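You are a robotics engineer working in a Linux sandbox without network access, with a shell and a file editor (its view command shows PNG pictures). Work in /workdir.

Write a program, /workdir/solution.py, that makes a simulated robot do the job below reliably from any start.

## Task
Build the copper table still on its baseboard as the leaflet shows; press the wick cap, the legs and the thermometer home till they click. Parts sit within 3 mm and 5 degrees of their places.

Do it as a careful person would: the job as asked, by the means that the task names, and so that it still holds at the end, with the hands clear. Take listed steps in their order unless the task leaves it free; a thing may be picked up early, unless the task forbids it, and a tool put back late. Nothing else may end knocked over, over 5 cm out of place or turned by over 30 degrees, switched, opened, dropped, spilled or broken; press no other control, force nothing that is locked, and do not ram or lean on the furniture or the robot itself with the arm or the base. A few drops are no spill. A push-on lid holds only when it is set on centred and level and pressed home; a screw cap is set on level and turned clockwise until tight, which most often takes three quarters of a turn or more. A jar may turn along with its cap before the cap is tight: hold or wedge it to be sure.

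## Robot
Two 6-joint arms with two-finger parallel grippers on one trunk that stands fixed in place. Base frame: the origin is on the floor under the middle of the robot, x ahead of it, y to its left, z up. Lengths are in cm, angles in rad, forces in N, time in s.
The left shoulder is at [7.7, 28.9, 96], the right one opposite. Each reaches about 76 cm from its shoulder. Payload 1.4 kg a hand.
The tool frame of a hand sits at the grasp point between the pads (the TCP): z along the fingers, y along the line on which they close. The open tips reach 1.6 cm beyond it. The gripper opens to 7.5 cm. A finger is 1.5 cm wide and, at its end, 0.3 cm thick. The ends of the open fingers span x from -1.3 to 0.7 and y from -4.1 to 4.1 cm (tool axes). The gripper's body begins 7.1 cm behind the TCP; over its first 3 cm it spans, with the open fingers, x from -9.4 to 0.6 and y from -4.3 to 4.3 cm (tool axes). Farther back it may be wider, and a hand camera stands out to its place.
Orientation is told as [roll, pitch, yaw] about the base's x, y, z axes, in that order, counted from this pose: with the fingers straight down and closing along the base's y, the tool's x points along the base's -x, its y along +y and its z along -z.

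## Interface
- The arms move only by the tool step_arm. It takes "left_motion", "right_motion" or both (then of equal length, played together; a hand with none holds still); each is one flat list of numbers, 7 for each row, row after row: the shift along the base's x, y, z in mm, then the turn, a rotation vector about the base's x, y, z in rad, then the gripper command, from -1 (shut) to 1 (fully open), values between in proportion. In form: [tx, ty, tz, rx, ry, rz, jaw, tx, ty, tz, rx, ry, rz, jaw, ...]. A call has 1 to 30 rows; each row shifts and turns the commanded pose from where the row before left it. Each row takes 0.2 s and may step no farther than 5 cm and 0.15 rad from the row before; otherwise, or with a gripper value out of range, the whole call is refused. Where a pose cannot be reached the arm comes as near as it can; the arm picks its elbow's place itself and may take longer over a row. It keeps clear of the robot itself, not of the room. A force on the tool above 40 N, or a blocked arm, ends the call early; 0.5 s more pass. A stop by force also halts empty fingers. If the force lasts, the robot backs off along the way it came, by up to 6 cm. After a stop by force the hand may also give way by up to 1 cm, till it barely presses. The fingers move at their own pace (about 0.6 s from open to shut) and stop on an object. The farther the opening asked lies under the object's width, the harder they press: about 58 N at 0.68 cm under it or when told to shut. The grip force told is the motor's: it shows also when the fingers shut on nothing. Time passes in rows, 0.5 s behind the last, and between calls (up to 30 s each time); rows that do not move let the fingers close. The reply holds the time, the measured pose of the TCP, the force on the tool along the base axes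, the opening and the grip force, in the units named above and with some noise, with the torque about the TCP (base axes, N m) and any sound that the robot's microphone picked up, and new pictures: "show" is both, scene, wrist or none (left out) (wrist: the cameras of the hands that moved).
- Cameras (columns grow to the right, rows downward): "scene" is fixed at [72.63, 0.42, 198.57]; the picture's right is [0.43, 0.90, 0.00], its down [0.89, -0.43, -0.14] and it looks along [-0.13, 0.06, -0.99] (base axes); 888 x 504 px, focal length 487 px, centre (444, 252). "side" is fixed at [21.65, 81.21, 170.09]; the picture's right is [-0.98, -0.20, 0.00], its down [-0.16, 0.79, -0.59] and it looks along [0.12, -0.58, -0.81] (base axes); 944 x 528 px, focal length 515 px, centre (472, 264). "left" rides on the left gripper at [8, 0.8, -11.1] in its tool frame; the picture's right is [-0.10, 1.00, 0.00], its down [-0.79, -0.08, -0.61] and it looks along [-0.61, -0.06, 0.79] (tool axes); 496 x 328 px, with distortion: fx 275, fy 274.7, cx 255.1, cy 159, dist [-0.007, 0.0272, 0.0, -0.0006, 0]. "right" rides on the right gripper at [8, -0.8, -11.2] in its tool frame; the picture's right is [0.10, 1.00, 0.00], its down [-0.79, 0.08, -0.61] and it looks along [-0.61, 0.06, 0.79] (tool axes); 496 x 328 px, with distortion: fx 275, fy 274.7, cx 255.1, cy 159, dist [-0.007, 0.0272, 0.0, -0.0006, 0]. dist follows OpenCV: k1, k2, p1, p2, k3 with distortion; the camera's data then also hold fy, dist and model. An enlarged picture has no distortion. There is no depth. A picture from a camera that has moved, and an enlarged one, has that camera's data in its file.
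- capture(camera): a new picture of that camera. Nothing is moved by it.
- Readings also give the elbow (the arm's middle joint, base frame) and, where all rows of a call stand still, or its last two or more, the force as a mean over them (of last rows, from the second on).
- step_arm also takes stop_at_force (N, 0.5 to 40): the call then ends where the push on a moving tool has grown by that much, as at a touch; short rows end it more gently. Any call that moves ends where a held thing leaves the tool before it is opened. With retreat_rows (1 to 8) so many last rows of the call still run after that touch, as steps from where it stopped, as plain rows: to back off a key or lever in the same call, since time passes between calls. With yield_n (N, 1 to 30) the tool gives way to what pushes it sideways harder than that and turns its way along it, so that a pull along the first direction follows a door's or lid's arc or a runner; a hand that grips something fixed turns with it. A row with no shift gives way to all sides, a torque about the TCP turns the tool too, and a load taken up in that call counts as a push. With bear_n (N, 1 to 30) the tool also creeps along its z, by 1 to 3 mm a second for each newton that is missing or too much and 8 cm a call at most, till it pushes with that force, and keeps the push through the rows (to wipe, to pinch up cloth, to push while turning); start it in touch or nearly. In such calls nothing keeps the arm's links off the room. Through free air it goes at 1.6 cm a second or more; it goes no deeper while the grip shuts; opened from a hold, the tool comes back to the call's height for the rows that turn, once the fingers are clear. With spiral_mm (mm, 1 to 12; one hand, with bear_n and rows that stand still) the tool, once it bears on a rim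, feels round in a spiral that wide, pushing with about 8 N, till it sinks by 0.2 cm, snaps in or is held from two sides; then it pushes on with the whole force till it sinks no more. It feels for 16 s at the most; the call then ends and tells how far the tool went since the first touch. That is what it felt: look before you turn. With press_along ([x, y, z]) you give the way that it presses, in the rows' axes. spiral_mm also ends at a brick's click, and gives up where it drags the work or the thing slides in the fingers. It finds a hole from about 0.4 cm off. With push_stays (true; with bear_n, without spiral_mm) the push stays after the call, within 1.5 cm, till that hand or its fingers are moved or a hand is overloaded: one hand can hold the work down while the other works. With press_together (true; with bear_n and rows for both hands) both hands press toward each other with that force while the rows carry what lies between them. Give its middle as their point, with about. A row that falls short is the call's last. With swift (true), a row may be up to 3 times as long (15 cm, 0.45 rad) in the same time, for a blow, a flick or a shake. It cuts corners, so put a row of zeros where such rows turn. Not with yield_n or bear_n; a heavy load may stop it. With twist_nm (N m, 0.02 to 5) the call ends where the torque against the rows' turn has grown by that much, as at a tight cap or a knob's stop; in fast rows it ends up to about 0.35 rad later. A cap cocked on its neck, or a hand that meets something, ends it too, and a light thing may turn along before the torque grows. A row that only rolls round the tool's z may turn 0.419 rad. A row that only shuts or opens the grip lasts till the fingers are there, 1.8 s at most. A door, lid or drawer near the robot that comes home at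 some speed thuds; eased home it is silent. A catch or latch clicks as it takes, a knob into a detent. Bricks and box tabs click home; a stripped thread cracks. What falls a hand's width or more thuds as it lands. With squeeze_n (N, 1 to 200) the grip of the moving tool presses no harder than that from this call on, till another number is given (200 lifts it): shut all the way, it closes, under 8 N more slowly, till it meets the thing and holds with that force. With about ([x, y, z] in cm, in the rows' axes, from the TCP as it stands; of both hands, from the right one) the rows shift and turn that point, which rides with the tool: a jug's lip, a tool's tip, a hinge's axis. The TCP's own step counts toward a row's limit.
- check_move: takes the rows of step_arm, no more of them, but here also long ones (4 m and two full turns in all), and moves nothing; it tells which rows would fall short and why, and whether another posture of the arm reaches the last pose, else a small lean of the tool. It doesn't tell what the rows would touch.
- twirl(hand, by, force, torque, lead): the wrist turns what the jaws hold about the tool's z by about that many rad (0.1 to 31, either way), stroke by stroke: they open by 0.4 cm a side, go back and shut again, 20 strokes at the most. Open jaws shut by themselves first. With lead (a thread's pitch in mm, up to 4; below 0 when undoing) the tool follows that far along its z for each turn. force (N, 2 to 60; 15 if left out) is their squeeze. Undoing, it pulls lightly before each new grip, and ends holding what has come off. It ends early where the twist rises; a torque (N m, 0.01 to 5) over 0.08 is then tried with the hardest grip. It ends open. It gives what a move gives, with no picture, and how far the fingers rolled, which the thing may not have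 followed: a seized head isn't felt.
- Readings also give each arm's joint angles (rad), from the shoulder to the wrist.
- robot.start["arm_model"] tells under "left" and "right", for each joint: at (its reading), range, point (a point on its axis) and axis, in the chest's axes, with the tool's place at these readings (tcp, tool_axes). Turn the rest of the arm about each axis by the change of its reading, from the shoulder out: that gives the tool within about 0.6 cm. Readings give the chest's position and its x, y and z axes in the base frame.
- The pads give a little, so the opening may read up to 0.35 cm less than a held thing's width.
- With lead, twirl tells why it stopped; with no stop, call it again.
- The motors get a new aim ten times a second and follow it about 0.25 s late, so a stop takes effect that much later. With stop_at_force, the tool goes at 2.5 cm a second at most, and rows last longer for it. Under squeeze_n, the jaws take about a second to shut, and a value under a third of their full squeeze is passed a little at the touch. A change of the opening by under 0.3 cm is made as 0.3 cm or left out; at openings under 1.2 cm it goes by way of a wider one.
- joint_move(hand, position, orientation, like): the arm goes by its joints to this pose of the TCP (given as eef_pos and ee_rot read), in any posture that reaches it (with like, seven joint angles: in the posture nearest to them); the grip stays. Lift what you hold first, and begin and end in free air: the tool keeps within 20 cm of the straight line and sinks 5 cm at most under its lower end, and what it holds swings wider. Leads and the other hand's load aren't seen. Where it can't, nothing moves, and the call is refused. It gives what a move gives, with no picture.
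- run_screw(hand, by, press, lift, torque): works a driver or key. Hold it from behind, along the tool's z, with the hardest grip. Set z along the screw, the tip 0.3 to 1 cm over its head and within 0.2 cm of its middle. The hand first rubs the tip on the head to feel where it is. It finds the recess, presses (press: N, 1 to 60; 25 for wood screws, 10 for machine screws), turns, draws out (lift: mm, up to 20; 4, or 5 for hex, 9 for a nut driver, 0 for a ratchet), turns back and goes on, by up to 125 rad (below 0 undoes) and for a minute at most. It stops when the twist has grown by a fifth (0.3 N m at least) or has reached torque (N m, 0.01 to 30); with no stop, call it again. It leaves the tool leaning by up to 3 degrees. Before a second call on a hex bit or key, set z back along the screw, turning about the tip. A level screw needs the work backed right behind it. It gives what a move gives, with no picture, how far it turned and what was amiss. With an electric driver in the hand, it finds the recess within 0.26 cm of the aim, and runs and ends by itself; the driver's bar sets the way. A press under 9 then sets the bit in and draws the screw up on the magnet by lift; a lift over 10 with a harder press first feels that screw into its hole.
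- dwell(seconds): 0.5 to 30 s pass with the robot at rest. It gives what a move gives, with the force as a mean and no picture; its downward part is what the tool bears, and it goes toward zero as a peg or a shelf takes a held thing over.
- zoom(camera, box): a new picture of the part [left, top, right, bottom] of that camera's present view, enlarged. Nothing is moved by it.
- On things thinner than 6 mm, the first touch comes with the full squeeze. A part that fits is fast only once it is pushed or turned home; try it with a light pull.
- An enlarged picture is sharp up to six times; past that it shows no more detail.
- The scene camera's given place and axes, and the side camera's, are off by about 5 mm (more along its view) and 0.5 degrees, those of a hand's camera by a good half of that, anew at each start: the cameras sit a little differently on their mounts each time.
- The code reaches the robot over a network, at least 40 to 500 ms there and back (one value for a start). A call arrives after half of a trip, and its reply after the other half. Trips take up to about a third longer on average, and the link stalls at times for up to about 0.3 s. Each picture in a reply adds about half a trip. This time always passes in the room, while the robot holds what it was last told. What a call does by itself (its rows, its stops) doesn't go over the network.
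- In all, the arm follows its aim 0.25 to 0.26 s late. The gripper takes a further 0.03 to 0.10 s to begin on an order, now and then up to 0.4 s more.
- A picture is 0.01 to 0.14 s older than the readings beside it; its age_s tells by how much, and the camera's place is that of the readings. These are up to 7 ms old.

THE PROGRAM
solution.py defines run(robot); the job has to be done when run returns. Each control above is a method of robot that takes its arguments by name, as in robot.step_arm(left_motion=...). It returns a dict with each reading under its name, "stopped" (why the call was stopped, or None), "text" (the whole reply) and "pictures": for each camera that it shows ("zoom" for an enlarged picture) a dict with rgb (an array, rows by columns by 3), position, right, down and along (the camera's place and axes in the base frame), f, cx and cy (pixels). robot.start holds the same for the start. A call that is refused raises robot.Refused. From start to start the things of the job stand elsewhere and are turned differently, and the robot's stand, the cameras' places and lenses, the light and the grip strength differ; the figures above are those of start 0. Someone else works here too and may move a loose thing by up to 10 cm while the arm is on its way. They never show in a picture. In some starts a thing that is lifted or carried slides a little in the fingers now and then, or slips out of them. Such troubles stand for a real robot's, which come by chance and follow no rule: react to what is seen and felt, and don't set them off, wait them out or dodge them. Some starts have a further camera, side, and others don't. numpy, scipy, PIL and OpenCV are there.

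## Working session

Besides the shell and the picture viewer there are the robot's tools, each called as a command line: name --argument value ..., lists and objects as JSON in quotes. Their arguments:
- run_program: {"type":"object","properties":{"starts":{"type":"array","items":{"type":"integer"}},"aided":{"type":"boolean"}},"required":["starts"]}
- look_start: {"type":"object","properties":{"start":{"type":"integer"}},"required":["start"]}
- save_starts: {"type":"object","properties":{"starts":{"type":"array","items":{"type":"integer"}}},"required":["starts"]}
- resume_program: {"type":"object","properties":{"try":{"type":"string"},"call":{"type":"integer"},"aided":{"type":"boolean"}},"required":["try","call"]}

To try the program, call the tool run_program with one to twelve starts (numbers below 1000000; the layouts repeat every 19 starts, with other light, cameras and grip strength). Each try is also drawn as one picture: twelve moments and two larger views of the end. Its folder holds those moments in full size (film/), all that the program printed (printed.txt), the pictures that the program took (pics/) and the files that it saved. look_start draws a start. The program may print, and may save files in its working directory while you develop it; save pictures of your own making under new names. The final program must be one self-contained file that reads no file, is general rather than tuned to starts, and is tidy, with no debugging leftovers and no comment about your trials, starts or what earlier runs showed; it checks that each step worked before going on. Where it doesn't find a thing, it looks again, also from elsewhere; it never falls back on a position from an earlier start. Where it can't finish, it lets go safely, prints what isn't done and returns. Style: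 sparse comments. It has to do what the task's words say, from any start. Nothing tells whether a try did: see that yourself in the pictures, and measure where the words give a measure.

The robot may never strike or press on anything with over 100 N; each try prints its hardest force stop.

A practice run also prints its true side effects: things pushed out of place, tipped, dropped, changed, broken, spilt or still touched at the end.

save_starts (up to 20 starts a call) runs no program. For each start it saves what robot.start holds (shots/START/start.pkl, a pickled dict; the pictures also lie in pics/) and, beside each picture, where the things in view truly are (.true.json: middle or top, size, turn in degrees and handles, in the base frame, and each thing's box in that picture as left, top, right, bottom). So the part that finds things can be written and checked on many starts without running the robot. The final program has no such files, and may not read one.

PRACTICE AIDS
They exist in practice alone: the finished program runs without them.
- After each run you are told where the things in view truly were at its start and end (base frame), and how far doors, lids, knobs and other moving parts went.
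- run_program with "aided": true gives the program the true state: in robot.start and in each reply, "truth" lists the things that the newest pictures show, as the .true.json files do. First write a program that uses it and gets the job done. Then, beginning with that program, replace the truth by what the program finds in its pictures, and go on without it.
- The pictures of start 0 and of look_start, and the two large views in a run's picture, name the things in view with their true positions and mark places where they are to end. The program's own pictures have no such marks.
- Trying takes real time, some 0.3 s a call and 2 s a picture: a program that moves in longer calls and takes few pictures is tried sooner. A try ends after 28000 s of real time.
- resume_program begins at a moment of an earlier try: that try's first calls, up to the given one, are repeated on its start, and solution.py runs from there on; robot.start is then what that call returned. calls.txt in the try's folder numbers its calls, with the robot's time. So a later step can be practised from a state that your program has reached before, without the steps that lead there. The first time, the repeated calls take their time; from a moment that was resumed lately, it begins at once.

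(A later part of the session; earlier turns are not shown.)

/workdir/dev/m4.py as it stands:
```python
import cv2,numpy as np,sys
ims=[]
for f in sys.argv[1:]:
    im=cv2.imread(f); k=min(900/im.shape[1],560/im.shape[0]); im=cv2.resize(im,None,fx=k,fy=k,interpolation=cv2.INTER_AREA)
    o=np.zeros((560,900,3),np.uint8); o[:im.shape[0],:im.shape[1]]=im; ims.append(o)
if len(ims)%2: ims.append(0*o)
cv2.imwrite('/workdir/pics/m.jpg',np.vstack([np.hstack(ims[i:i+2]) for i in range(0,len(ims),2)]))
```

View /workdir/pics/m.jpg

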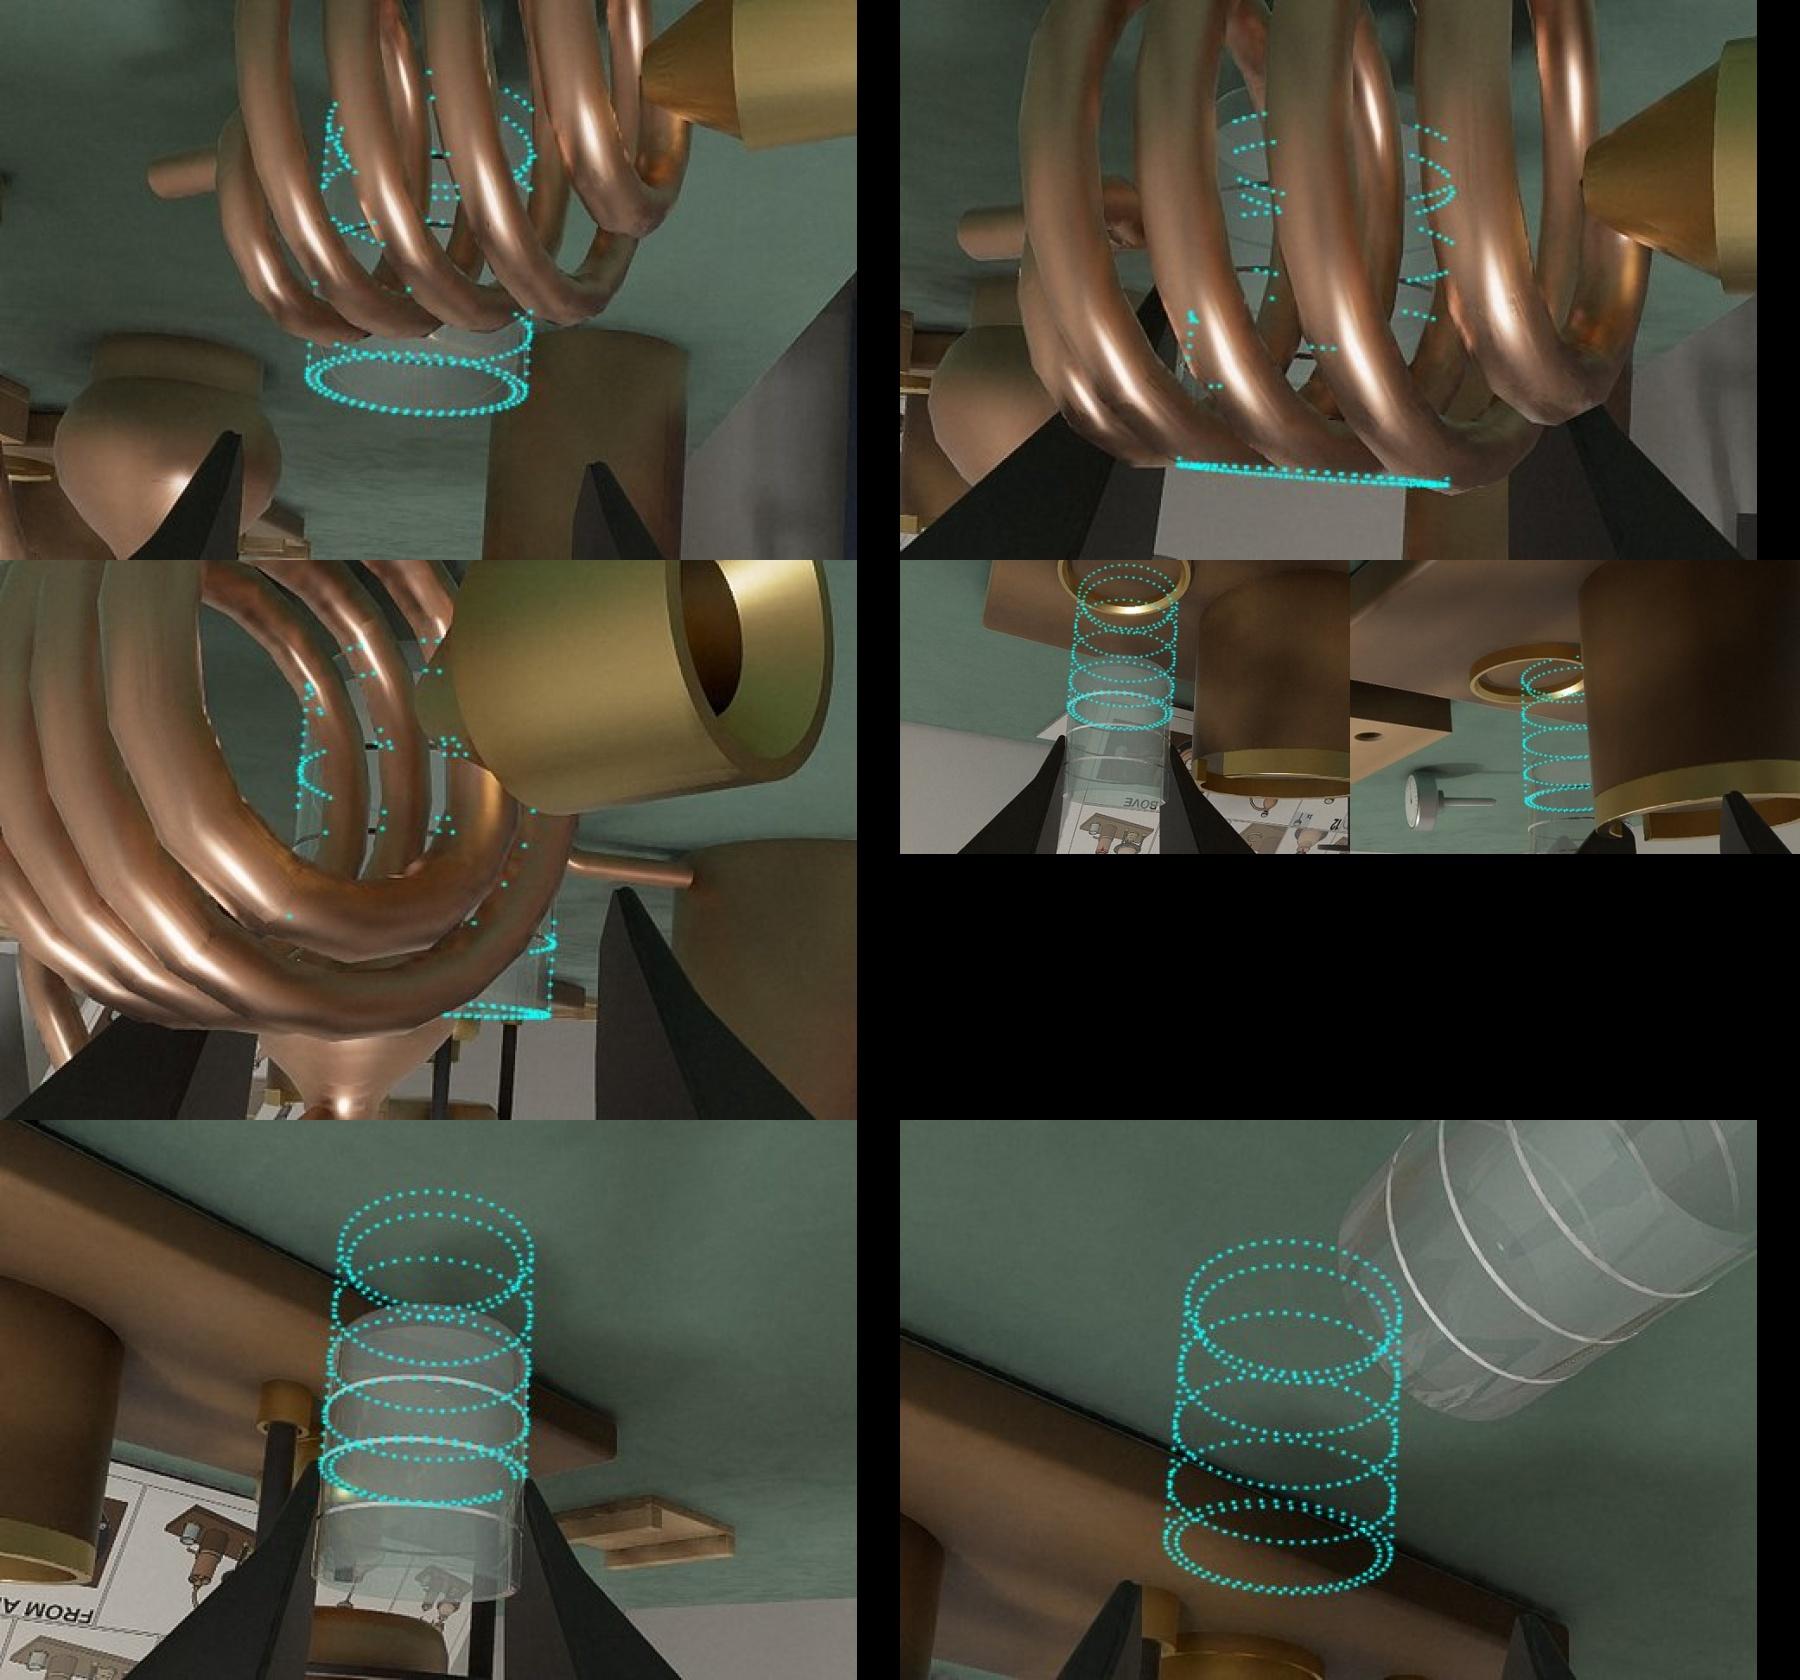

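```bash
cd /workdir; sed -n '660,790p' runs/029_start77/log.txt | grep -v "register\|trim" | cut -c1-120; d=runs/029_start77/fits; python3 dev/m4.py $d/374.jpg $d/375.jpg $d/380.jpg $d/476.jpg $d/480.jpg $d/485.jpg
```

```text
[636 978s]     seek#381 gauge glass score 0.19 n 534 strain 3.0 [-2.2 -1.2  4.5  2.4 -7.5 -0.9]
[636 978s]     seek#382 gauge glass score 0.27 n 498 strain 2.1 [-1.6 -0.4  0.6 -4.6  9.4  0.1]
[636 978s]     seek#383 gauge glass score 0.35 n 500 strain 1.5 [-0.8  0.2  4.5  0.2 -0.6  0. ]
[636 978s]     seek#384 gauge glass score 0.39 n 385 strain 1.2 [-2.4 -0.9  3.4  0.1  0.1  0. ]
[636 978s]   carried glass w 3.72 lean 42
[637 987s]   post left
[639 987s]     seek#387 measure glass score 0.43 n 271 strain 2.2 [ 0.8  0.5  0.1 -0.  -0.   0. ]
[639 987s]     seek#388 gauge glass score 0.38 n 636 strain 12.4 [  0.5   0.  -10.4   0.7   0.4   0. ]
[639 987s]     seek#389 gauge glass score 0.16 n 530 strain 8.7 [ 1.9 -0.8  6.   1.6 -4.5 -0.1]
[639 987s]     seek#390 gauge glass score 0.38 n 629 strain 2.6 [0.5 0.1 4.6 0.7 0.4 0. ]
[639 987s]     seek#391 gauge glass score 0.38 n 633 strain 3.6 [ 0.5  0.  -5.4  0.7  0.4  0. ]
[639 987s]     seek#392 gauge glass score 0.20 n 500 strain 11.2 [-1.7 -1.9  6.7  2.  -5.8 -0.5]
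[639 987s]     seek#393 gauge glass score 0.38 n 633 strain 3.6 [ 0.5  0.  -5.4  0.7  0.4  0. ]
[639 987s]     seek#394 gauge glass score 0.38 n 629 strain 2.6 [0.5 0.1 4.6 0.7 0.4 0. ]
[639 987s]     seek#395 gauge glass score 0.40 n 533 strain 1.4 [ 0.1 -0.1  3.5  0.   0.4  0. ]
[639 987s]     seek#396 gauge glass score 0.38 n 628 strain 2.8 [ 0.   0.3 -4.9 -0.3 -0.1 -0. ]
[639 987s]    measure [ 0.2  0.8  3.1  0.6 -0.3 -0.1]
[643 1000s]     seek#399 measure glass score 0.34 n 437 strain 7.1 [ 1.8  1.  -0.  -0.2 -0.  -0. ]
[643 1000s]     seek#400 gauge glass score 0.31 n 948 strain 0.2 [-0.2  0.  -0.  -0.3 -0.2 -0. ]
[643 1000s]    measure [ 0.5 -0.2  9.9 -0.2 -0.4 -0. ]
[646 1005s]    lower False 0.99 F [2.5, 0.1, 2.2]
[648 1005s]     seek#403 measure glass score 0.34 n 421 strain 9.1 [ 1.6  0.8  0.2 -0.1  0.  -0. ]
[648 1005s]     seek#404 gauge glass score 0.32 n 926 strain 0.2 [ 0.4  0.   0.1 -0.2  0.3 -0. ]
[648 1005s]    measure [ 1.  -0.1  7.4 -0.3 -0.3 -0.1]
[649 1009s]    bear 3 dev [ -8.2  -3.8 -12.7  -1.    2.2   0. ] F [-6.4, -3.0, 0.5] [0.0, -0.06, 0.0] lean 42
[651 1009s]     seek#407 measure glass score 0.41 n 291 strain 1.3 [-0.5 -0.4  0.   0.  -0.1  0. ]
[651 1009s]     seek#408 gauge glass score 0.44 n 659 strain 0.3 [-0.3 -0.2  0.   0.3 -0.6  0. ]
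[651 1009s]    measure [-10.5  -5.6  -4.9  -0.9   1.1   0. ]
[651 1009s]   enter False
[654 1012s]     seek#411 measure glass score 0.28 n 324 strain 0.5 [-0.2 -0.1  0.3  0.   0.1 -0. ]
[654 1012s]     seek#412 gauge glass score 0.32 n 749 strain 14.2 [ -0.6  -0.8 -11.2   0.1   0.8  -0. ]
[654 1012s]     seek#413 gauge glass score 0.32 n 749 strain 11.0 [-1.2 -1.  -6.2 -2.4  7.1 -0.1]
[654 1012s]     seek#414 gauge glass score 0.32 n 749 strain 2.0 [-0.6 -0.7  3.8  0.2  0.8 -0. ]
[654 1012s]     seek#415 gauge glass score 0.35 n 642 strain 3.2 [ 0.7  0.1  5.2 -0.3  0.5  0. ]
[654 1012s]     seek#416 gauge glass score 0.32 n 749 strain 4.6 [ 0.5 -0.3 -1.2  2.5 -5.6  0. ]
[654 1012s]     seek#417 gauge glass score 0.32 n 749 strain 2.0 [-0.6 -0.7  3.8  0.2  0.8 -0. ]
[654 1012s]     seek#418 gauge glass score 0.32 n 749 strain 4.6 [-0.6 -0.8 -6.2  0.1  0.8 -0. ]
[654 1012s]     seek#419 gauge glass score 0.35 n 642 strain 3.2 [ 0.7  0.1  5.2 -0.3  0.5  0. ]
[654 1012s]     seek#420 gauge glass score 0.32 n 749 strain 7.2 [-1.7 -1.2 -1.3 -2.4  7.1 -0.1]
[654 1012s]    measure [-10.3  -4.9   5.8  -0.8   2.1   0. ]
[658 1025s]     seek#423 measure glass score 0.30 n 447 strain 2.1 [ 0.4  0.3  0.2 -0.   0.  -0. ]
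[658 1025s]     seek#424 gauge glass score 0.27 n 956 strain 0.1 [ 0.2  0.2  0.1 -0.2 -0.1 -0. ]
[658 1025s]    measure [ 3.   0.1 14.2  0.1 -0.5 -0.1]
[661 1030s]     seek#427 measure glass score 0.39 n 500 strain 5.8 [ 1.4  0.9 -0.1  0.1  0.1  0. ]
[661 1030s]     seek#428 gauge glass score 0.32 n 1019 strain 0.5 [-0.6  0.3 -0.   0.4  0.1 -0. ]
[661 1030s]    measure [-0.9  1.5  6.2  0.7  0.4  0.3]
[664 1034s]     seek#431 measure glass score 0.30 n 420 strain 0.1 [ 0.3  0.1 -0.1 -0.   0.  -0. ]
[664 1034s]     seek#432 gauge glass score 0.26 n 941 strain 0.3 [ 0.  -0.6 -0.1 -0.  -0.1  0. ]
[664 1034s]    measure [ 3.1  1.5 14.5  0.8 -0.6  0.2]
[667 1039s]     seek#435 measure glass score 0.30 n 511 strain 1.8 [ 0.7  0.4  0.  -0.1  0.  -0. ]
[667 1039s]     seek#436 gauge glass score 0.29 n 1023 strain 1.3 [-0.6  0.9  0.1 -0.3  0.5 -0. ]
[667 1039s]    measure [-2.1 -2.3  6.8 -0.5  0.7  0.1]
[670 1043s]     seek#439 measure glass score 0.30 n 414 strain 1.5 [ 0.7  0.4  0.  -0.   0.  -0. ]
[670 1043s]     seek#440 gauge glass score 0.27 n 923 strain 0.6 [ 0.6 -0.5  0.1 -0.  -0.3  0. ]
[670 1043s]    measure [ 4.   1.1  7.6  0.2 -0.6  0.1]
[673 1049s]     seek#443 measure glass score 0.38 n 496 strain 9.4 [ 1.7  1.   0.   0.1  0.  -0. ]
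[673 1049s]     seek#444 gauge glass score 0.34 n 1017 strain 0.1 [ 0.1 -0.2  0.   0.1 -0.2  0. ]
[673 1049s]    measure [0.2 0.5 5.9 0.1 0.3 0.1]
[675 1053s]    lower True 0.59 F [-0.9, -0.9, -0.8]
[677 1053s]     seek#447 measure glass score 0.41 n 367 strain 0.5 [ 0.6  0.2 -0.4 -0.1 -0.1  0. ]
[677 1053s]     seek#448 gauge glass score 0.36 n 774 strain 0.5 [-0.5  0.3 -0.1 -0.3 -0.2  0. ]
[677 1053s]    measure [-4.6 -1.6 -3.1 -0.5  0.7  0.1]
[677 1053s]   enter False
[679 1058s]   post left
[681 1058s]     seek#451 measure glass score 0.22 n 362 strain 0.1 [ 0.5  0.3 -0.3 -0.   0.  -0. ]
[681 1058s]     seek#452 gauge glass score 0.23 n 751 strain 13.5 [  0.3  -0.5 -10.7   1.2  -0.3   0. ]
[681 1058s]     seek#453 gauge glass score 0.24 n 751 strain 1.0 [ 0.4 -0.5 -0.8  1.2 -0.3  0. ]
[681 1058s]     seek#454 gauge glass score 0.23 n 751 strain 9.6 [ 1.3 -0.  -5.8  3.3 -6.   0. ]
[681 1058s]     seek#455 gauge glass score 0.20 n 742 strain 4.7 [-2.8 -1.5 -4.7  1.  -2.7  0.1]
[681 1058s]     seek#456 gauge glass score 0.12 n 883 strain 2.7 [ 1.3  1.4  3.7  0.4 -1.1 -0.1]
[681 1058s]     seek#457 gauge glass score 0.24 n 751 strain 4.8 [-1.  -1.  -0.9 -1.1  5.7  0.1]
[681 1058s]     seek#458 gauge glass score 0.24 n 751 strain 4.5 [ 0.4 -0.5 -5.7  1.2 -0.3  0. ]
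[681 1058s]     seek#459 gauge glass score 0.19 n 543 strain 9.0 [ 0.2 -0.6  8.8 -0.1  0.7  0. ]
[681 1058s]     seek#460 gauge glass score 0.24 n 751 strain 6.5 [ 1.9  0.1 -0.8  3.4 -6.1  0. ]
[681 1058s]    measure [-5.3 -1.1  5.5  0.6  0.9  0.1]
[686 1071s]     seek#463 measure glass score 0.21 n 537 strain 0.9 [ 0.9  0.4 -0.3 -0.   0.  -0. ]
[686 1071s]     seek#464 gauge glass score 0.22 n 1047 strain 1.6 [-1.  -0.3 -0.2 -0.7  1.3 -0. ]
[686 1071s]    measure [-3.3 -1.5  5.9 -1.   2.2  0. ]
[689 1076s]     seek#467 measure glass score 0.21 n 449 strain 2.6 [ 0.8  0.4  0.   0.1  0.  -0. ]
[689 1076s]     seek#468 gauge glass score 0.18 n 944 strain 0.0 [ 0.2  0.1  0.   0.1 -0.  -0. ]
[689 1076s]    measure [ 1.4  1.3 15.7 -0.3  1.2  0.1]
[694 1095s]     seek#471 measure glass score 0.23 n 376 strain 6.2 [ 1.6  0.7 -0.2 -0.   0.1 -0. ]
[694 1095s]     seek#472 gauge glass score 0.25 n 742 strain 0.6 [ 0.1  0.2  0.1 -0.6 -0.1  0. ]
[694 1095s]    measure [-8.7 -4.8 -8.5 -1.5  1.6 -0.1]
[697 1100s]     seek#475 measure glass score 0.25 n 531 strain 0.8 [ 0.8  0.4 -0.3  0.1  0.1  0. ]
[697 1100s]     seek#476 gauge glass score 0.22 n 1014 strain 0.3 [-0.4 -0.  -0.1  0.1 -0.6  0. ]
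```

View /workdir/pics/m.jpg

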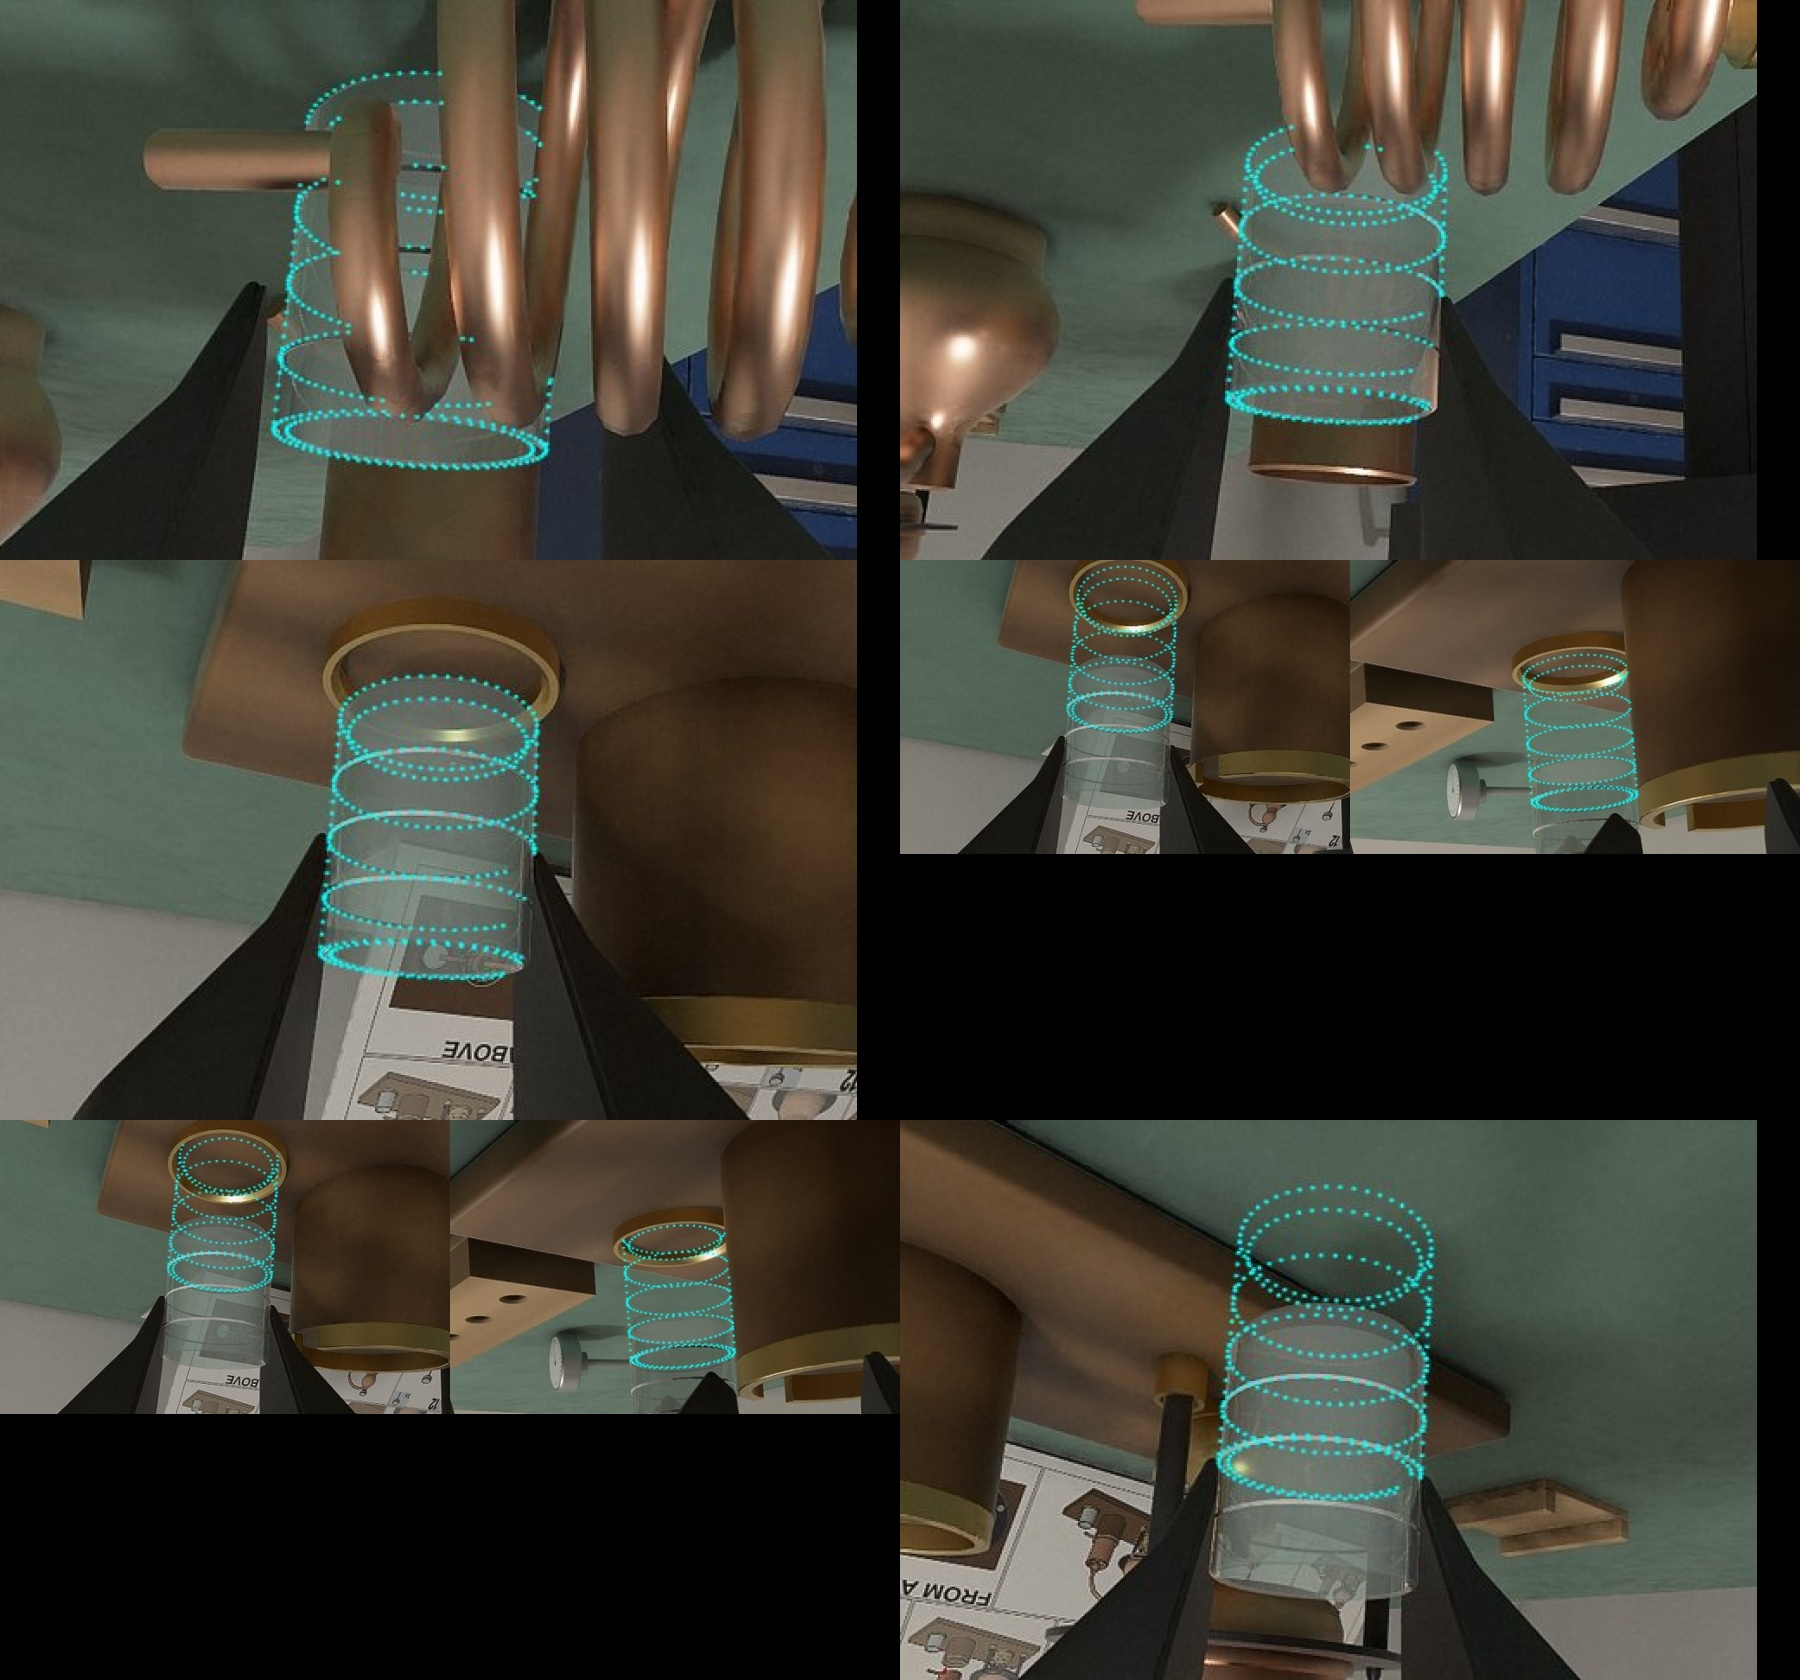

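```bash
cd /workdir; cat src/h_survey.py; cat src/c_parts.py; d=runs/029_start77/fits; python3 dev/m4.py $d/380.jpg $d/384.jpg $d/388.jpg $d/395.jpg
```

```text
# ---------------------------------------------------------------- finding things on the table

# For each thing, the plainest first: a point in its thickest part, and a radius that it covers there from any side.
CORES = {"leaflet": ((0, 3, 5), 3.5), "baseboard": ((0, 0, 1.8), 5), "block": ((0, 0, 2), 2), "ring": ((0, 0, 0), 3),
         "boiler": ((0, 0, 4), 3), "head": ((0, 0, 3.3), 2.3), "cooler": ((0, 0, 7), 1.2), "sieve": ((0, 0, 1.8), 1.4),
         "burner": ((0, 0, 1.5), 1.4), "cap": ((0, 0, 1), 0.7), "coil": ((0, 0, 4.8), 0.8), "thermometer": ((0, 0, 5), 0.3),
         "leg": ((0, 0, 5), 0.25), "glass": ((0, 0, 2.3), 0), "rest": ((0, 0, 1), 3)}
SPANS = {"ring": 120, "rest": 180, "cooler": 360, "coil": 360}
ROUND = ("burner", "cap", "leg", "boiler", "sieve", "glass", "thermometer")
ON_SIDE = rot(90 * DEG * EY)


def resting(kind, R):
    """The pose on the table with this turn, with the thing's core over the origin."""
    core = R @ CORES[kind][0]
    return pose([-core[0], -core[1], TABLE - (0 if R[2, 2] == 1 else (SHAPES[kind].cloud @ R[2]).min())], R)


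def as_laid_out(kind):
    if kind == "coil":
        return [resting(kind, ON_SIDE @ rot(roll * EZ)) for roll in (0, np.pi)]
    if kind == "thermometer":
        return [resting(kind, rot(tilt * DEG * EY)) for tilt in (90, 99, 72)]
    return [shifted(resting(kind, np.eye(3)), EZ * (1.8 if kind == "ring" else 0))]


@functools.lru_cache
def as_fallen(kind):
    """All the poses in which a part can come to rest."""
    if kind == "ring":
        return [resting(kind, np.eye(3))]
    cloud, i = SHAPES[kind].cloud, np.arange(3000)
    z = 1 - (2 * i + 1) / len(i)
    ups = np.r_[[EZ, -EZ], np.c_[np.sqrt(1 - z * z) * np.cos(2.4 * i), np.sqrt(1 - z * z) * np.sin(2.4 * i), z]]
    height = -((cloud[ConvexHull(cloud).vertices] - cloud.mean(0)) @ ups.T).min(0)
    stable, kept = height <= height[cKDTree(ups).query(ups, 25)[1]].min(1), []
    for up in ups[stable][np.argsort(height[stable])]:
        alike = [abs(np.arccos(u[2]) - np.arccos(up[2])) < 0.25 if kind in ROUND + ("coil",) else u @ up > 0.9 for u in kept]
        if not any(alike):
            kept.append(up)
    return [resting(kind, rot(np.pi * EX) if up[2] == -1 else rot(swing(up, EZ))) for up in kept[:5]]


def as_leaning(kind):
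    rolls, step = {"head": (6, 20), "coil": (2, 15)}.get(kind, (1, 15))
    tilts = {"ring": range(15, 90, 15), "leg": (55, 75, 105, 125), "glass": (20, 70, 110)}.get(kind, range(15, 180, step))
    return [resting(kind, rot(tilt * DEG * EY) @ rot(roll * 2 * np.pi / rolls * EZ)) for tilt in tilts for roll in range(rolls)]


def grounded(shape, T, most):
    """The pose put down on the table or the baseboard, if it is that near."""
    high = apply(T, shape.cloud)[:, 2].min() - TABLE
    high -= BOARD_TOP * (high > 1.45)
    return shifted(T, -high * EZ) if high < most else T


def as_set_down(kind):
    """The poses in which a part may be left on the table, the handiest first."""
    return as_laid_out(kind)[:kind != "leg"] + [T for T in as_fallen(kind) if abs(T[2, 2]) < 0.6 or kind == "ring"][:2]


def doubt_at_rest(T, shift, turn):
    """The belief in the pose of a thing that stands, or lies and may have rolled."""
    if abs(T[2, 2]) > 0.97:
        return belief([shift, shift, 0.12], [0.6, 0.6, turn])
    side = unit(np.cross(EZ, T[:3, 2]))
    doubt = belief([shift, shift, 0.15], [0.6, 4, turn], np.c_[np.cross(side, EZ), side, EZ])
    roll = np.r_[0, 0, 0, T[:3, 2]] * 6 * turn * DEG
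    return np.linalg.inv(np.linalg.inv(doubt) + np.outer(roll, roll))


def merit(fit):
    return fit.total - 0.25 * fit.count


def refine(view, group, T, shift, turn, others):
    """The fit of a thing at rest near the pose T."""
    shape = group[0][0]
    F = pose(apply(T, shape.centre))
    L = inv(F) @ T
    fit = seek([view.around(F[:3, 3], shape.radius + 2 + 3 * shift)], [(s, L @ M) for s, M in group], F, doubt_at_rest(T, shift, turn), others)
    fit.T = fit.T @ L
    return fit


def best_spin(view, kind, T, others):
    """The fit of a nearly round thing in its best turn about its own axis."""
    shape, prior, half = SHAPES[kind], belief(0.1, [0.4, 0.4, 4], T[:3, :3]), SPANS[kind] / 2
    views = [view.around(apply(T, shape.centre), shape.radius + 3)]
    return max((Fit(views, [(shape, np.eye(4))], T @ spin(a * DEG), prior, others, (6, 3)) for a in np.arange(-half, half, 8)), key=merit)


def respun(views, part, others):
    """The pose of the cooler, turned about its axis if its spout clearly shows elsewhere."""
    T, (can, spout) = part.T, map(Shape, part.shape.solids)
    prior, others = belief(0.05, [0.1, 0.1, 4], T[:3, :3]), [*others, (can, T)]
    fits = [Fit(views, [(spout, np.eye(4))], U, prior, others) for U in T @ spin(np.arange(-1, 71) * 5 * DEG)]
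    best = max(fits, key=merit)
    return T @ spin(heading((inv(T) @ best.T)[:, 0])) if best.score > 0.42 and merit(best) > max(map(merit, fits[:3])) + 4 else T


def end_for_end(view, part, T, others):
    """The pose of a lying leg or glass, whose two ends are easily mistaken."""
    if part.kind not in ("leg", "glass") or abs(T[2, 2]) > 0.7:
        return T
    F, group = T @ pose(part.shape.centre), [(part.shape, pose(-part.shape.centre))]
    guesses = [F @ pose(d * EZ, rot(a * EX)) for a in (0, np.pi) for d in np.arange(-1.5, 1.6, 0.3)]
    return max((Fit([view], group, U, belief(0.1, 1), others, (6, 3)) for U in guesses), key=merit).T @ group[0][1]


def within(corners, P, margin):
    sides = ConvexHull(corners[:, :2]).equations
    return (P[..., :2] @ sides[:, :2].T + sides[:, 2]).max(-1) < margin


class Survey:
    """Searches a picture for things that stand out from the table's own colour."""

    def __init__(self, view):
        self.view = view
        self.pixel = norm(view.on_plane(view.c, TABLE) - view.eye) / view.f
        self.flat = view.smaller(max(1, 0.15 / self.pixel))
        tint = np.diff(np.log(cv2.GaussianBlur(self.flat.rgb, (0, 0), 1) + 8.0), axis=2)
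        uv = self.flat.project(np.reshape(np.mgrid[28:66, -50:51, TABLE:TABLE + 1], (3, -1)).T)
        samples = tint[tuple(uv[self.flat.holds(uv)].astype(int).T[::-1])]
        for _ in range(3):
            colour = np.median(samples, 0)
            samples = samples[norm(samples - colour, axis=1) <= np.percentile(norm(samples - colour, axis=1), 75)]
        bare = cv2.morphologyEx(np.uint8(norm(tint - colour, axis=2) < 0.11), cv2.MORPH_OPEN, np.ones((5, 5)))
        _, labels, stats, _ = cv2.connectedComponentsWithStats(bare)
        self.bare = labels == 1 + np.argmax(stats[1:, cv2.CC_STAT_AREA])
        corners = cv2.convexHull(np.argwhere(self.bare)[:, ::-1].astype(np.int32))
        self.inside = cv2.fillConvexPoly(np.zeros_like(bare), corners, 1) > 0
        self.corners = self.flat.on_plane(corners[:, 0], TABLE)

    def covered(self, things):
        mask = np.zeros(self.bare.shape, np.uint8)
        for shape, T in things:
            for solid in shape.solids:
                for piece in solid.pieces():
                    if apply(inv(self.flat.T) @ T, piece)[:, 2].min() > 1:
                        cv2.fillConvexPoly(mask, cv2.convexHull(self.flat.project(apply(T, piece)).astype(np.int32)), 1)
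        return cv2.dilate(mask, np.ones((5, 5))) > 0

    def known(self, others):
        return self.covered(others)

    def spots(self, radius, known, height, apart):
        """Places where a core of this radius may be."""
        depth = cv2.distanceTransform(np.uint8(~known & ~(self.bare & (radius > 0))), cv2.DIST_L2, 5)
        near = cv2.dilate(np.uint8(self.inside), np.ones((21, 21))) > 0
        uv = np.argwhere(near & (depth > 0))[::3, ::-1]
        P = self.flat.on_plane(uv, height)
        ok = depth[uv[:, 1], uv[:, 0]] * norm(P - self.flat.eye, axis=1) / self.flat.f >= radius
        P = P[ok & within(self.corners, P, 1.5) & (norm(P[:, :2] - [6, 0], axis=1) < 105)] * [1, 1, 0]
        spots = []
        while len(P):
            close = np.abs(P - P[0]).max(1) <= 2 * apart
            close &= np.abs(P - P[close].min(0)).max(1) <= 2 * apart
            spots.append((P[close].min(0) + P[close].max(0)) / 2)
            P = P[~close] if close.any() else P[1:]
        return spots

    def find(self, kind, rests, others, extras=()):
        """The best fits of a thing anywhere on the table."""
        shape, known, found = SHAPES[kind], self.known(others), []
        group, pixel = [(shape, np.eye(4)), *extras], np.clip(shape.radius / 30, 0.15, 0.7)
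        view, reach = self.view.smaller(max(1, pixel / self.pixel)), max(4, shape.radius / 2)
        window = int(reach / pixel) + 4
        free = np.pad(cv2.resize(np.float32(~known), tuple(view.size), interpolation=cv2.INTER_AREA), window)
        maps = [m * free for m in view.edge_maps(window)]
        for rest in rests:
            core, count = apply(rest, CORES[kind][0]), int(np.clip(2 * shape.radius / pixel, 24, 60))
            if kind in ROUND + ("ring",):
                count = int(count * norm(rest[2, :2])) + 1
            for spot in self.spots(CORES[kind][1], known, core[2], reach):
                guesses = pose(spot) @ spin(np.arange(count) * 2 * np.pi / count) @ rest
                for score, T, shift in hunt(view, maps, group, guesses, window)[:12]:
                    at = view.on_plane(view.project(spot + core) + shift, core[2])
                    found.append((score, shifted(T, at - spot - core)))
        fits, tried = [], []
        for _, T in sorted(found, key=lambda c: -c[0]):
            if len(fits) < 6 and all(norm(gap(T, U) * [1, 1, 1, 3, 3, 3]) > 1.2 for U in tried) and self.stands_out(kind, T, known):
                tried.append(T)
                fits.append(refine(self.view, group, T, 2.5 * pixel, 5, others))
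        if kind in SPANS:
            fits = sorted(fits, key=merit)[-3 if kind == "coil" else -1:]
            fits = [refine(self.view, group, best_spin(self.view, kind, fit.T, others).T, 0.2, 2, others) for fit in fits]
        return fits

    def stands_out(self, kind, T, known):
        """Whether a thing at this pose is on the table, and covers something that is not yet accounted for."""
        P = apply(T, SHAPES[kind].points)
        foot, uv = P[P[:, 2] < P[:, 2].min() + 1], self.flat.project(P)
        u, v = uv[self.flat.holds(uv)].astype(int).T
        odd = np.sum(self.inside[v, u] & ~self.bare[v, u] & ~known[v, u]) / len(P)
        plain = len(u) == len(P) and kind in ("glass", "cooler") and np.mean(known[v, u]) < 0.6
        if kind in ("leaflet", "baseboard") and self.bare[v, u].sum() > 0.15 * len(u):
            return False
        return plain and np.mean(within(self.corners, foot, 0.5)) > 0.9 or odd > 0.17


class Changes(Survey):
    """Searches only where the picture shows colours that an earlier one did not have there or close by."""

    def __init__(self, view, before, after, lost, moved):
        super().__init__(view)
        now, then = (np.log(cv2.GaussianBlur(np.float32(v.rgb), (0, 0), 0.7) + 8) for v in (after, before))
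        now, near = now - np.median(now - then, (0, 1)), np.ones((5, 5))
        excess = np.maximum(now - cv2.dilate(then, near), cv2.erode(then, near) - now)
        new, changed = (cv2.resize(norm(d, axis=2), self.bare.shape[::-1]) for d in (np.maximum(excess, 0), now - then))
        self.new = cv2.dilate(cv2.morphologyEx(np.uint8(new > 0.04), cv2.MORPH_OPEN, np.ones((3, 3))), np.ones((3, 3))) > 0
        self.new &= ~self.covered(moved)
        self.new |= self.covered([(shape, T) for shape, T in lost if self.share(changed > 0.08, apply(T, shape.points)) < 0.55])

    def share(self, mask, P):
        uv = self.flat.project(P)
        return mask[tuple(uv[self.flat.holds(uv)].astype(int).T[::-1])].sum() / max(len(P), 1)

    def known(self, others):
        return cv2.dilate(np.uint8(self.new), np.ones((7, 7))) == 0

    def spots(self, radius, *rest):
        return super().spots(0, *rest)

    def stands_out(self, kind, T, known):
        return self.share(self.new, apply(T, SHAPES[kind].points)) > 0.4

    def support(self, shape, T, others):
        """How far (0 to 1) the changes bear out a part at this pose; a half where it would not show."""
        P = apply(T, shape.points)
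        hidden = np.any([other.hides(To, P, self.view.eye) for other, To in others], 0) | ~self.flat.holds(self.flat.project(P))
        return np.average([self.share(self.new, P[~hidden]), 0.5], weights=[np.mean(~hidden), 0.02 + 0.2 * np.mean(hidden)])


# ---------------------------------------------------------------- the kit, as the leaflet draws it

TABLE = 74.0
BOARD_TOP, BURNER_X, PEDESTAL_X, GLASS_X = 1.8, -8.5, 4.5, 11.8
THIRDS = [5.8 * np.array([np.cos(a), np.sin(a)]) for a in np.radians([90, 210, 330])]
PEGS = (-9.25, -5.75, -2.25)


def slab(length, width, low, high, round_off):
    corners, b = [(1, 1), (-1, 1), (-1, -1), (1, -1), (1, 1)], round_off
    levels = ((b, low), (0, low + b), (0, high - b), (b, high))
    body = Hull([(x * (length - u), y * (width - u), z) for x, y in corners[:4] for u, z in levels])
    return [body] + [Tube([(x * (length - b), y * (width - b), z) for x, y in corners], b) for z in (high - b, low + b)]


def hole(radius, z, at):
    return hoop(radius, radius + 0.01, z - 0.02, z + 0.002, at, skip=(0, 1, 2))


def baseboard():
    t = BOARD_TOP
    socket = [(0.53, t), (0.845, t), (0.845, 3.21), (0.625, 3.21), (0.53, 3.07)]
    return Shape(*slab(15.98, 7.48, 0.2, t, 0.28),
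                 hoop(2.8, 2.96, t, 2.42, (BURNER_X, 0)), hoop(2.14, 2.29, t, 2.32, (GLASS_X, 0)),
                 Lathe([(0, t), (3.38, t), (3.38, 8.03), (0, 8.03)], (PEDESTAL_X, 0), skip=(2,)),
                 hoop(2.98, 3.38, 8.03, 8.87, (PEDESTAL_X, 0), notch=0.23),
                 *[Lathe(socket, p + [BURNER_X, 0], skip=(0, 4)) for p in THIRDS], grain=0.35)


def worm():
    u, turns = np.linspace(0, 1, 7)[:-1], 23.62
    ease = u + 0.78 * u * (1 - u)
    a = np.r_[2.27 * (u - 1), np.linspace(0, turns, 53), turns + 2.27 * (1 - u[::-1])]
    r = 2.37 * np.r_[ease, np.ones(53), ease[::-1]]
    z = np.r_[2.29 + 0.39 * u, np.linspace(2.68, 6.87, 53), 7.28 - 0.41 * u[::-1]]
    funnel = [(0, 7.05), (0.25, 7.05), (0.9, 8.12), (0.94, 8.12), (0.94, 9.7), (0.85, 9.7), (0.52, 9.2), (0.52, 8.2), (0, 8.2)]
    return Shape(Tube(np.r_[[[0, 0, 0]], np.c_[r * np.cos(a), r * np.sin(a), z]], 0.282), Lathe(funnel, skip=(2, 7)))


SHAPES = {
    "baseboard": baseboard(),
    "block": Shape(*slab(11.25, 3, 0, 2.2, 0.15), *[hole(0.57, 2.2, (x, 0)) for x in PEGS]),
    "rest": Shape(box((-4.3, -4.3, 0), (4.3, 4.3, 0.55)), box((-4.3, -4.3, 0.55), (-3.2, 4.3, 1.8)), box((3.2, -4.3, 0.55), (4.3, 4.3, 1.8))),
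    "leaflet": Shape(Hull([(x, y + d, z) for x in (-21.1, 21.1) for y, z in ((0, 0.1), (15.15, 26.4)) for d in (0, 0.3)],
                          [(0, 2), (4, 6), (0, 4), (2, 6)]), box((-21, 0.4, 0), (21, 19.3, 0.2), False), grain=0.7),
    "burner": Shape(Lathe([(0, 0), (2.6, 0), (2.6, 2.12), (2.12, 2.76), (1, 2.76), (1, 3.45), (0.91, 3.6), (0, 3.6)])),
    "cap": Shape(Lathe([(0, 1.1), (1.02, 1.1), (1.02, 0), (1.35, 0), (1.35, 1.39), (1.06, 1.6), (0.4, 1.6), (0.4, 2.04),
                        (0.375, 2.04), (0.375, 2.6), (0, 2.6)], skip=(1, 5), lines=[(1.355, 1.39)])),
    "leg": Shape(Lathe([(0, 0), (0.5, 0), (0.5, 9), (0.29, 9), (0.29, 9.6), (0.1, 10), (0, 10)]), black=True),
    "ring": Shape(hoop(4.5, 6.8, 0, 0.3), *[hole(0.405, 0.3, p) for p in THIRDS]),
    "boiler": Shape(Lathe([(0, 0), (3.38, 0), (4.05, 0.5), (4.4, 2.55), (4.75, 2.55), (4.75, 2.95), (4.47, 2.95), (4.53, 4),
                           (4.3, 5), (3.6, 6), (2.5, 6.75), (2.5, 8.8), (2.44, 8.8), (2.44, 6.8), (0, 1)], skip=(3, 10, 12, 13))),
    "sieve": Shape(Lathe([(0, 0), (2.02, 0), (2.29, 0.44), (2.29, 3.42), (2.56, 3.42), (2.56, 3.56), (2.2, 3.56), (2.2, 0.2),
                          (0.2, 0.2), (0.2, 4.26), (0.635, 4.26), (0.635, 5.4), (0.5, 5.6), (0, 5.6)])),
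    "glass": Shape(Lathe([(0, 0), (1.9, 0), (1.9, 4.6), (1.72, 4.6), (1.72, 0.32), (0, 0.32)], clear=True,
                         lines=[(1.92, 1.34), (1.92, 2.46), (1.92, 3.58)])),
    "cooler": Shape(Lathe([(0, 0), (2.87, 0), (2.87, 7.56), (2.9, 7.56), (2.9, 7.8), (2.82, 7.8), (2.82, 0.2), (0, 0.2)], skip=(2,)),
                    Tube([(2.8, 0, 0.71), (5.8, 0, 0.69), (6.55, 0, 0.38)], 0.28)),
    "coil": worm(),
    "head": Shape(Lathe([(0, 3), (2.6, 1.2), (2.6, 0), (2.82, 0), (2.82, 1.39), (3.43, 2.3), (3.74, 3.3), (3.59, 4.3), (3.03, 5.3),
                         (2.01, 6.3), (1.18, 7.3), (1.08, 8), (1.08, 9.29), (0.27, 9.29), (0.27, 8), (0, 8)], skip=(1, 14)),
                  Tube([(0.8, 0, 7.9), (3.73, 0, 9.05), (7.2, 0, 9.2), (10.71, 0, 7.41), (12.64, 0, 4.7), (13, 0, 3.15), (13, 0, 0)], 0.457)),
    "thermometer": Shape(Lathe([(0, 0), (0.1, 0), (0.233, 0.4), (0.233, 3.67), (0.69, 3.67), (0.69, 4.47), (1.8, 4.47), (1.8, 5.5), (0, 5.5)])),
}
```

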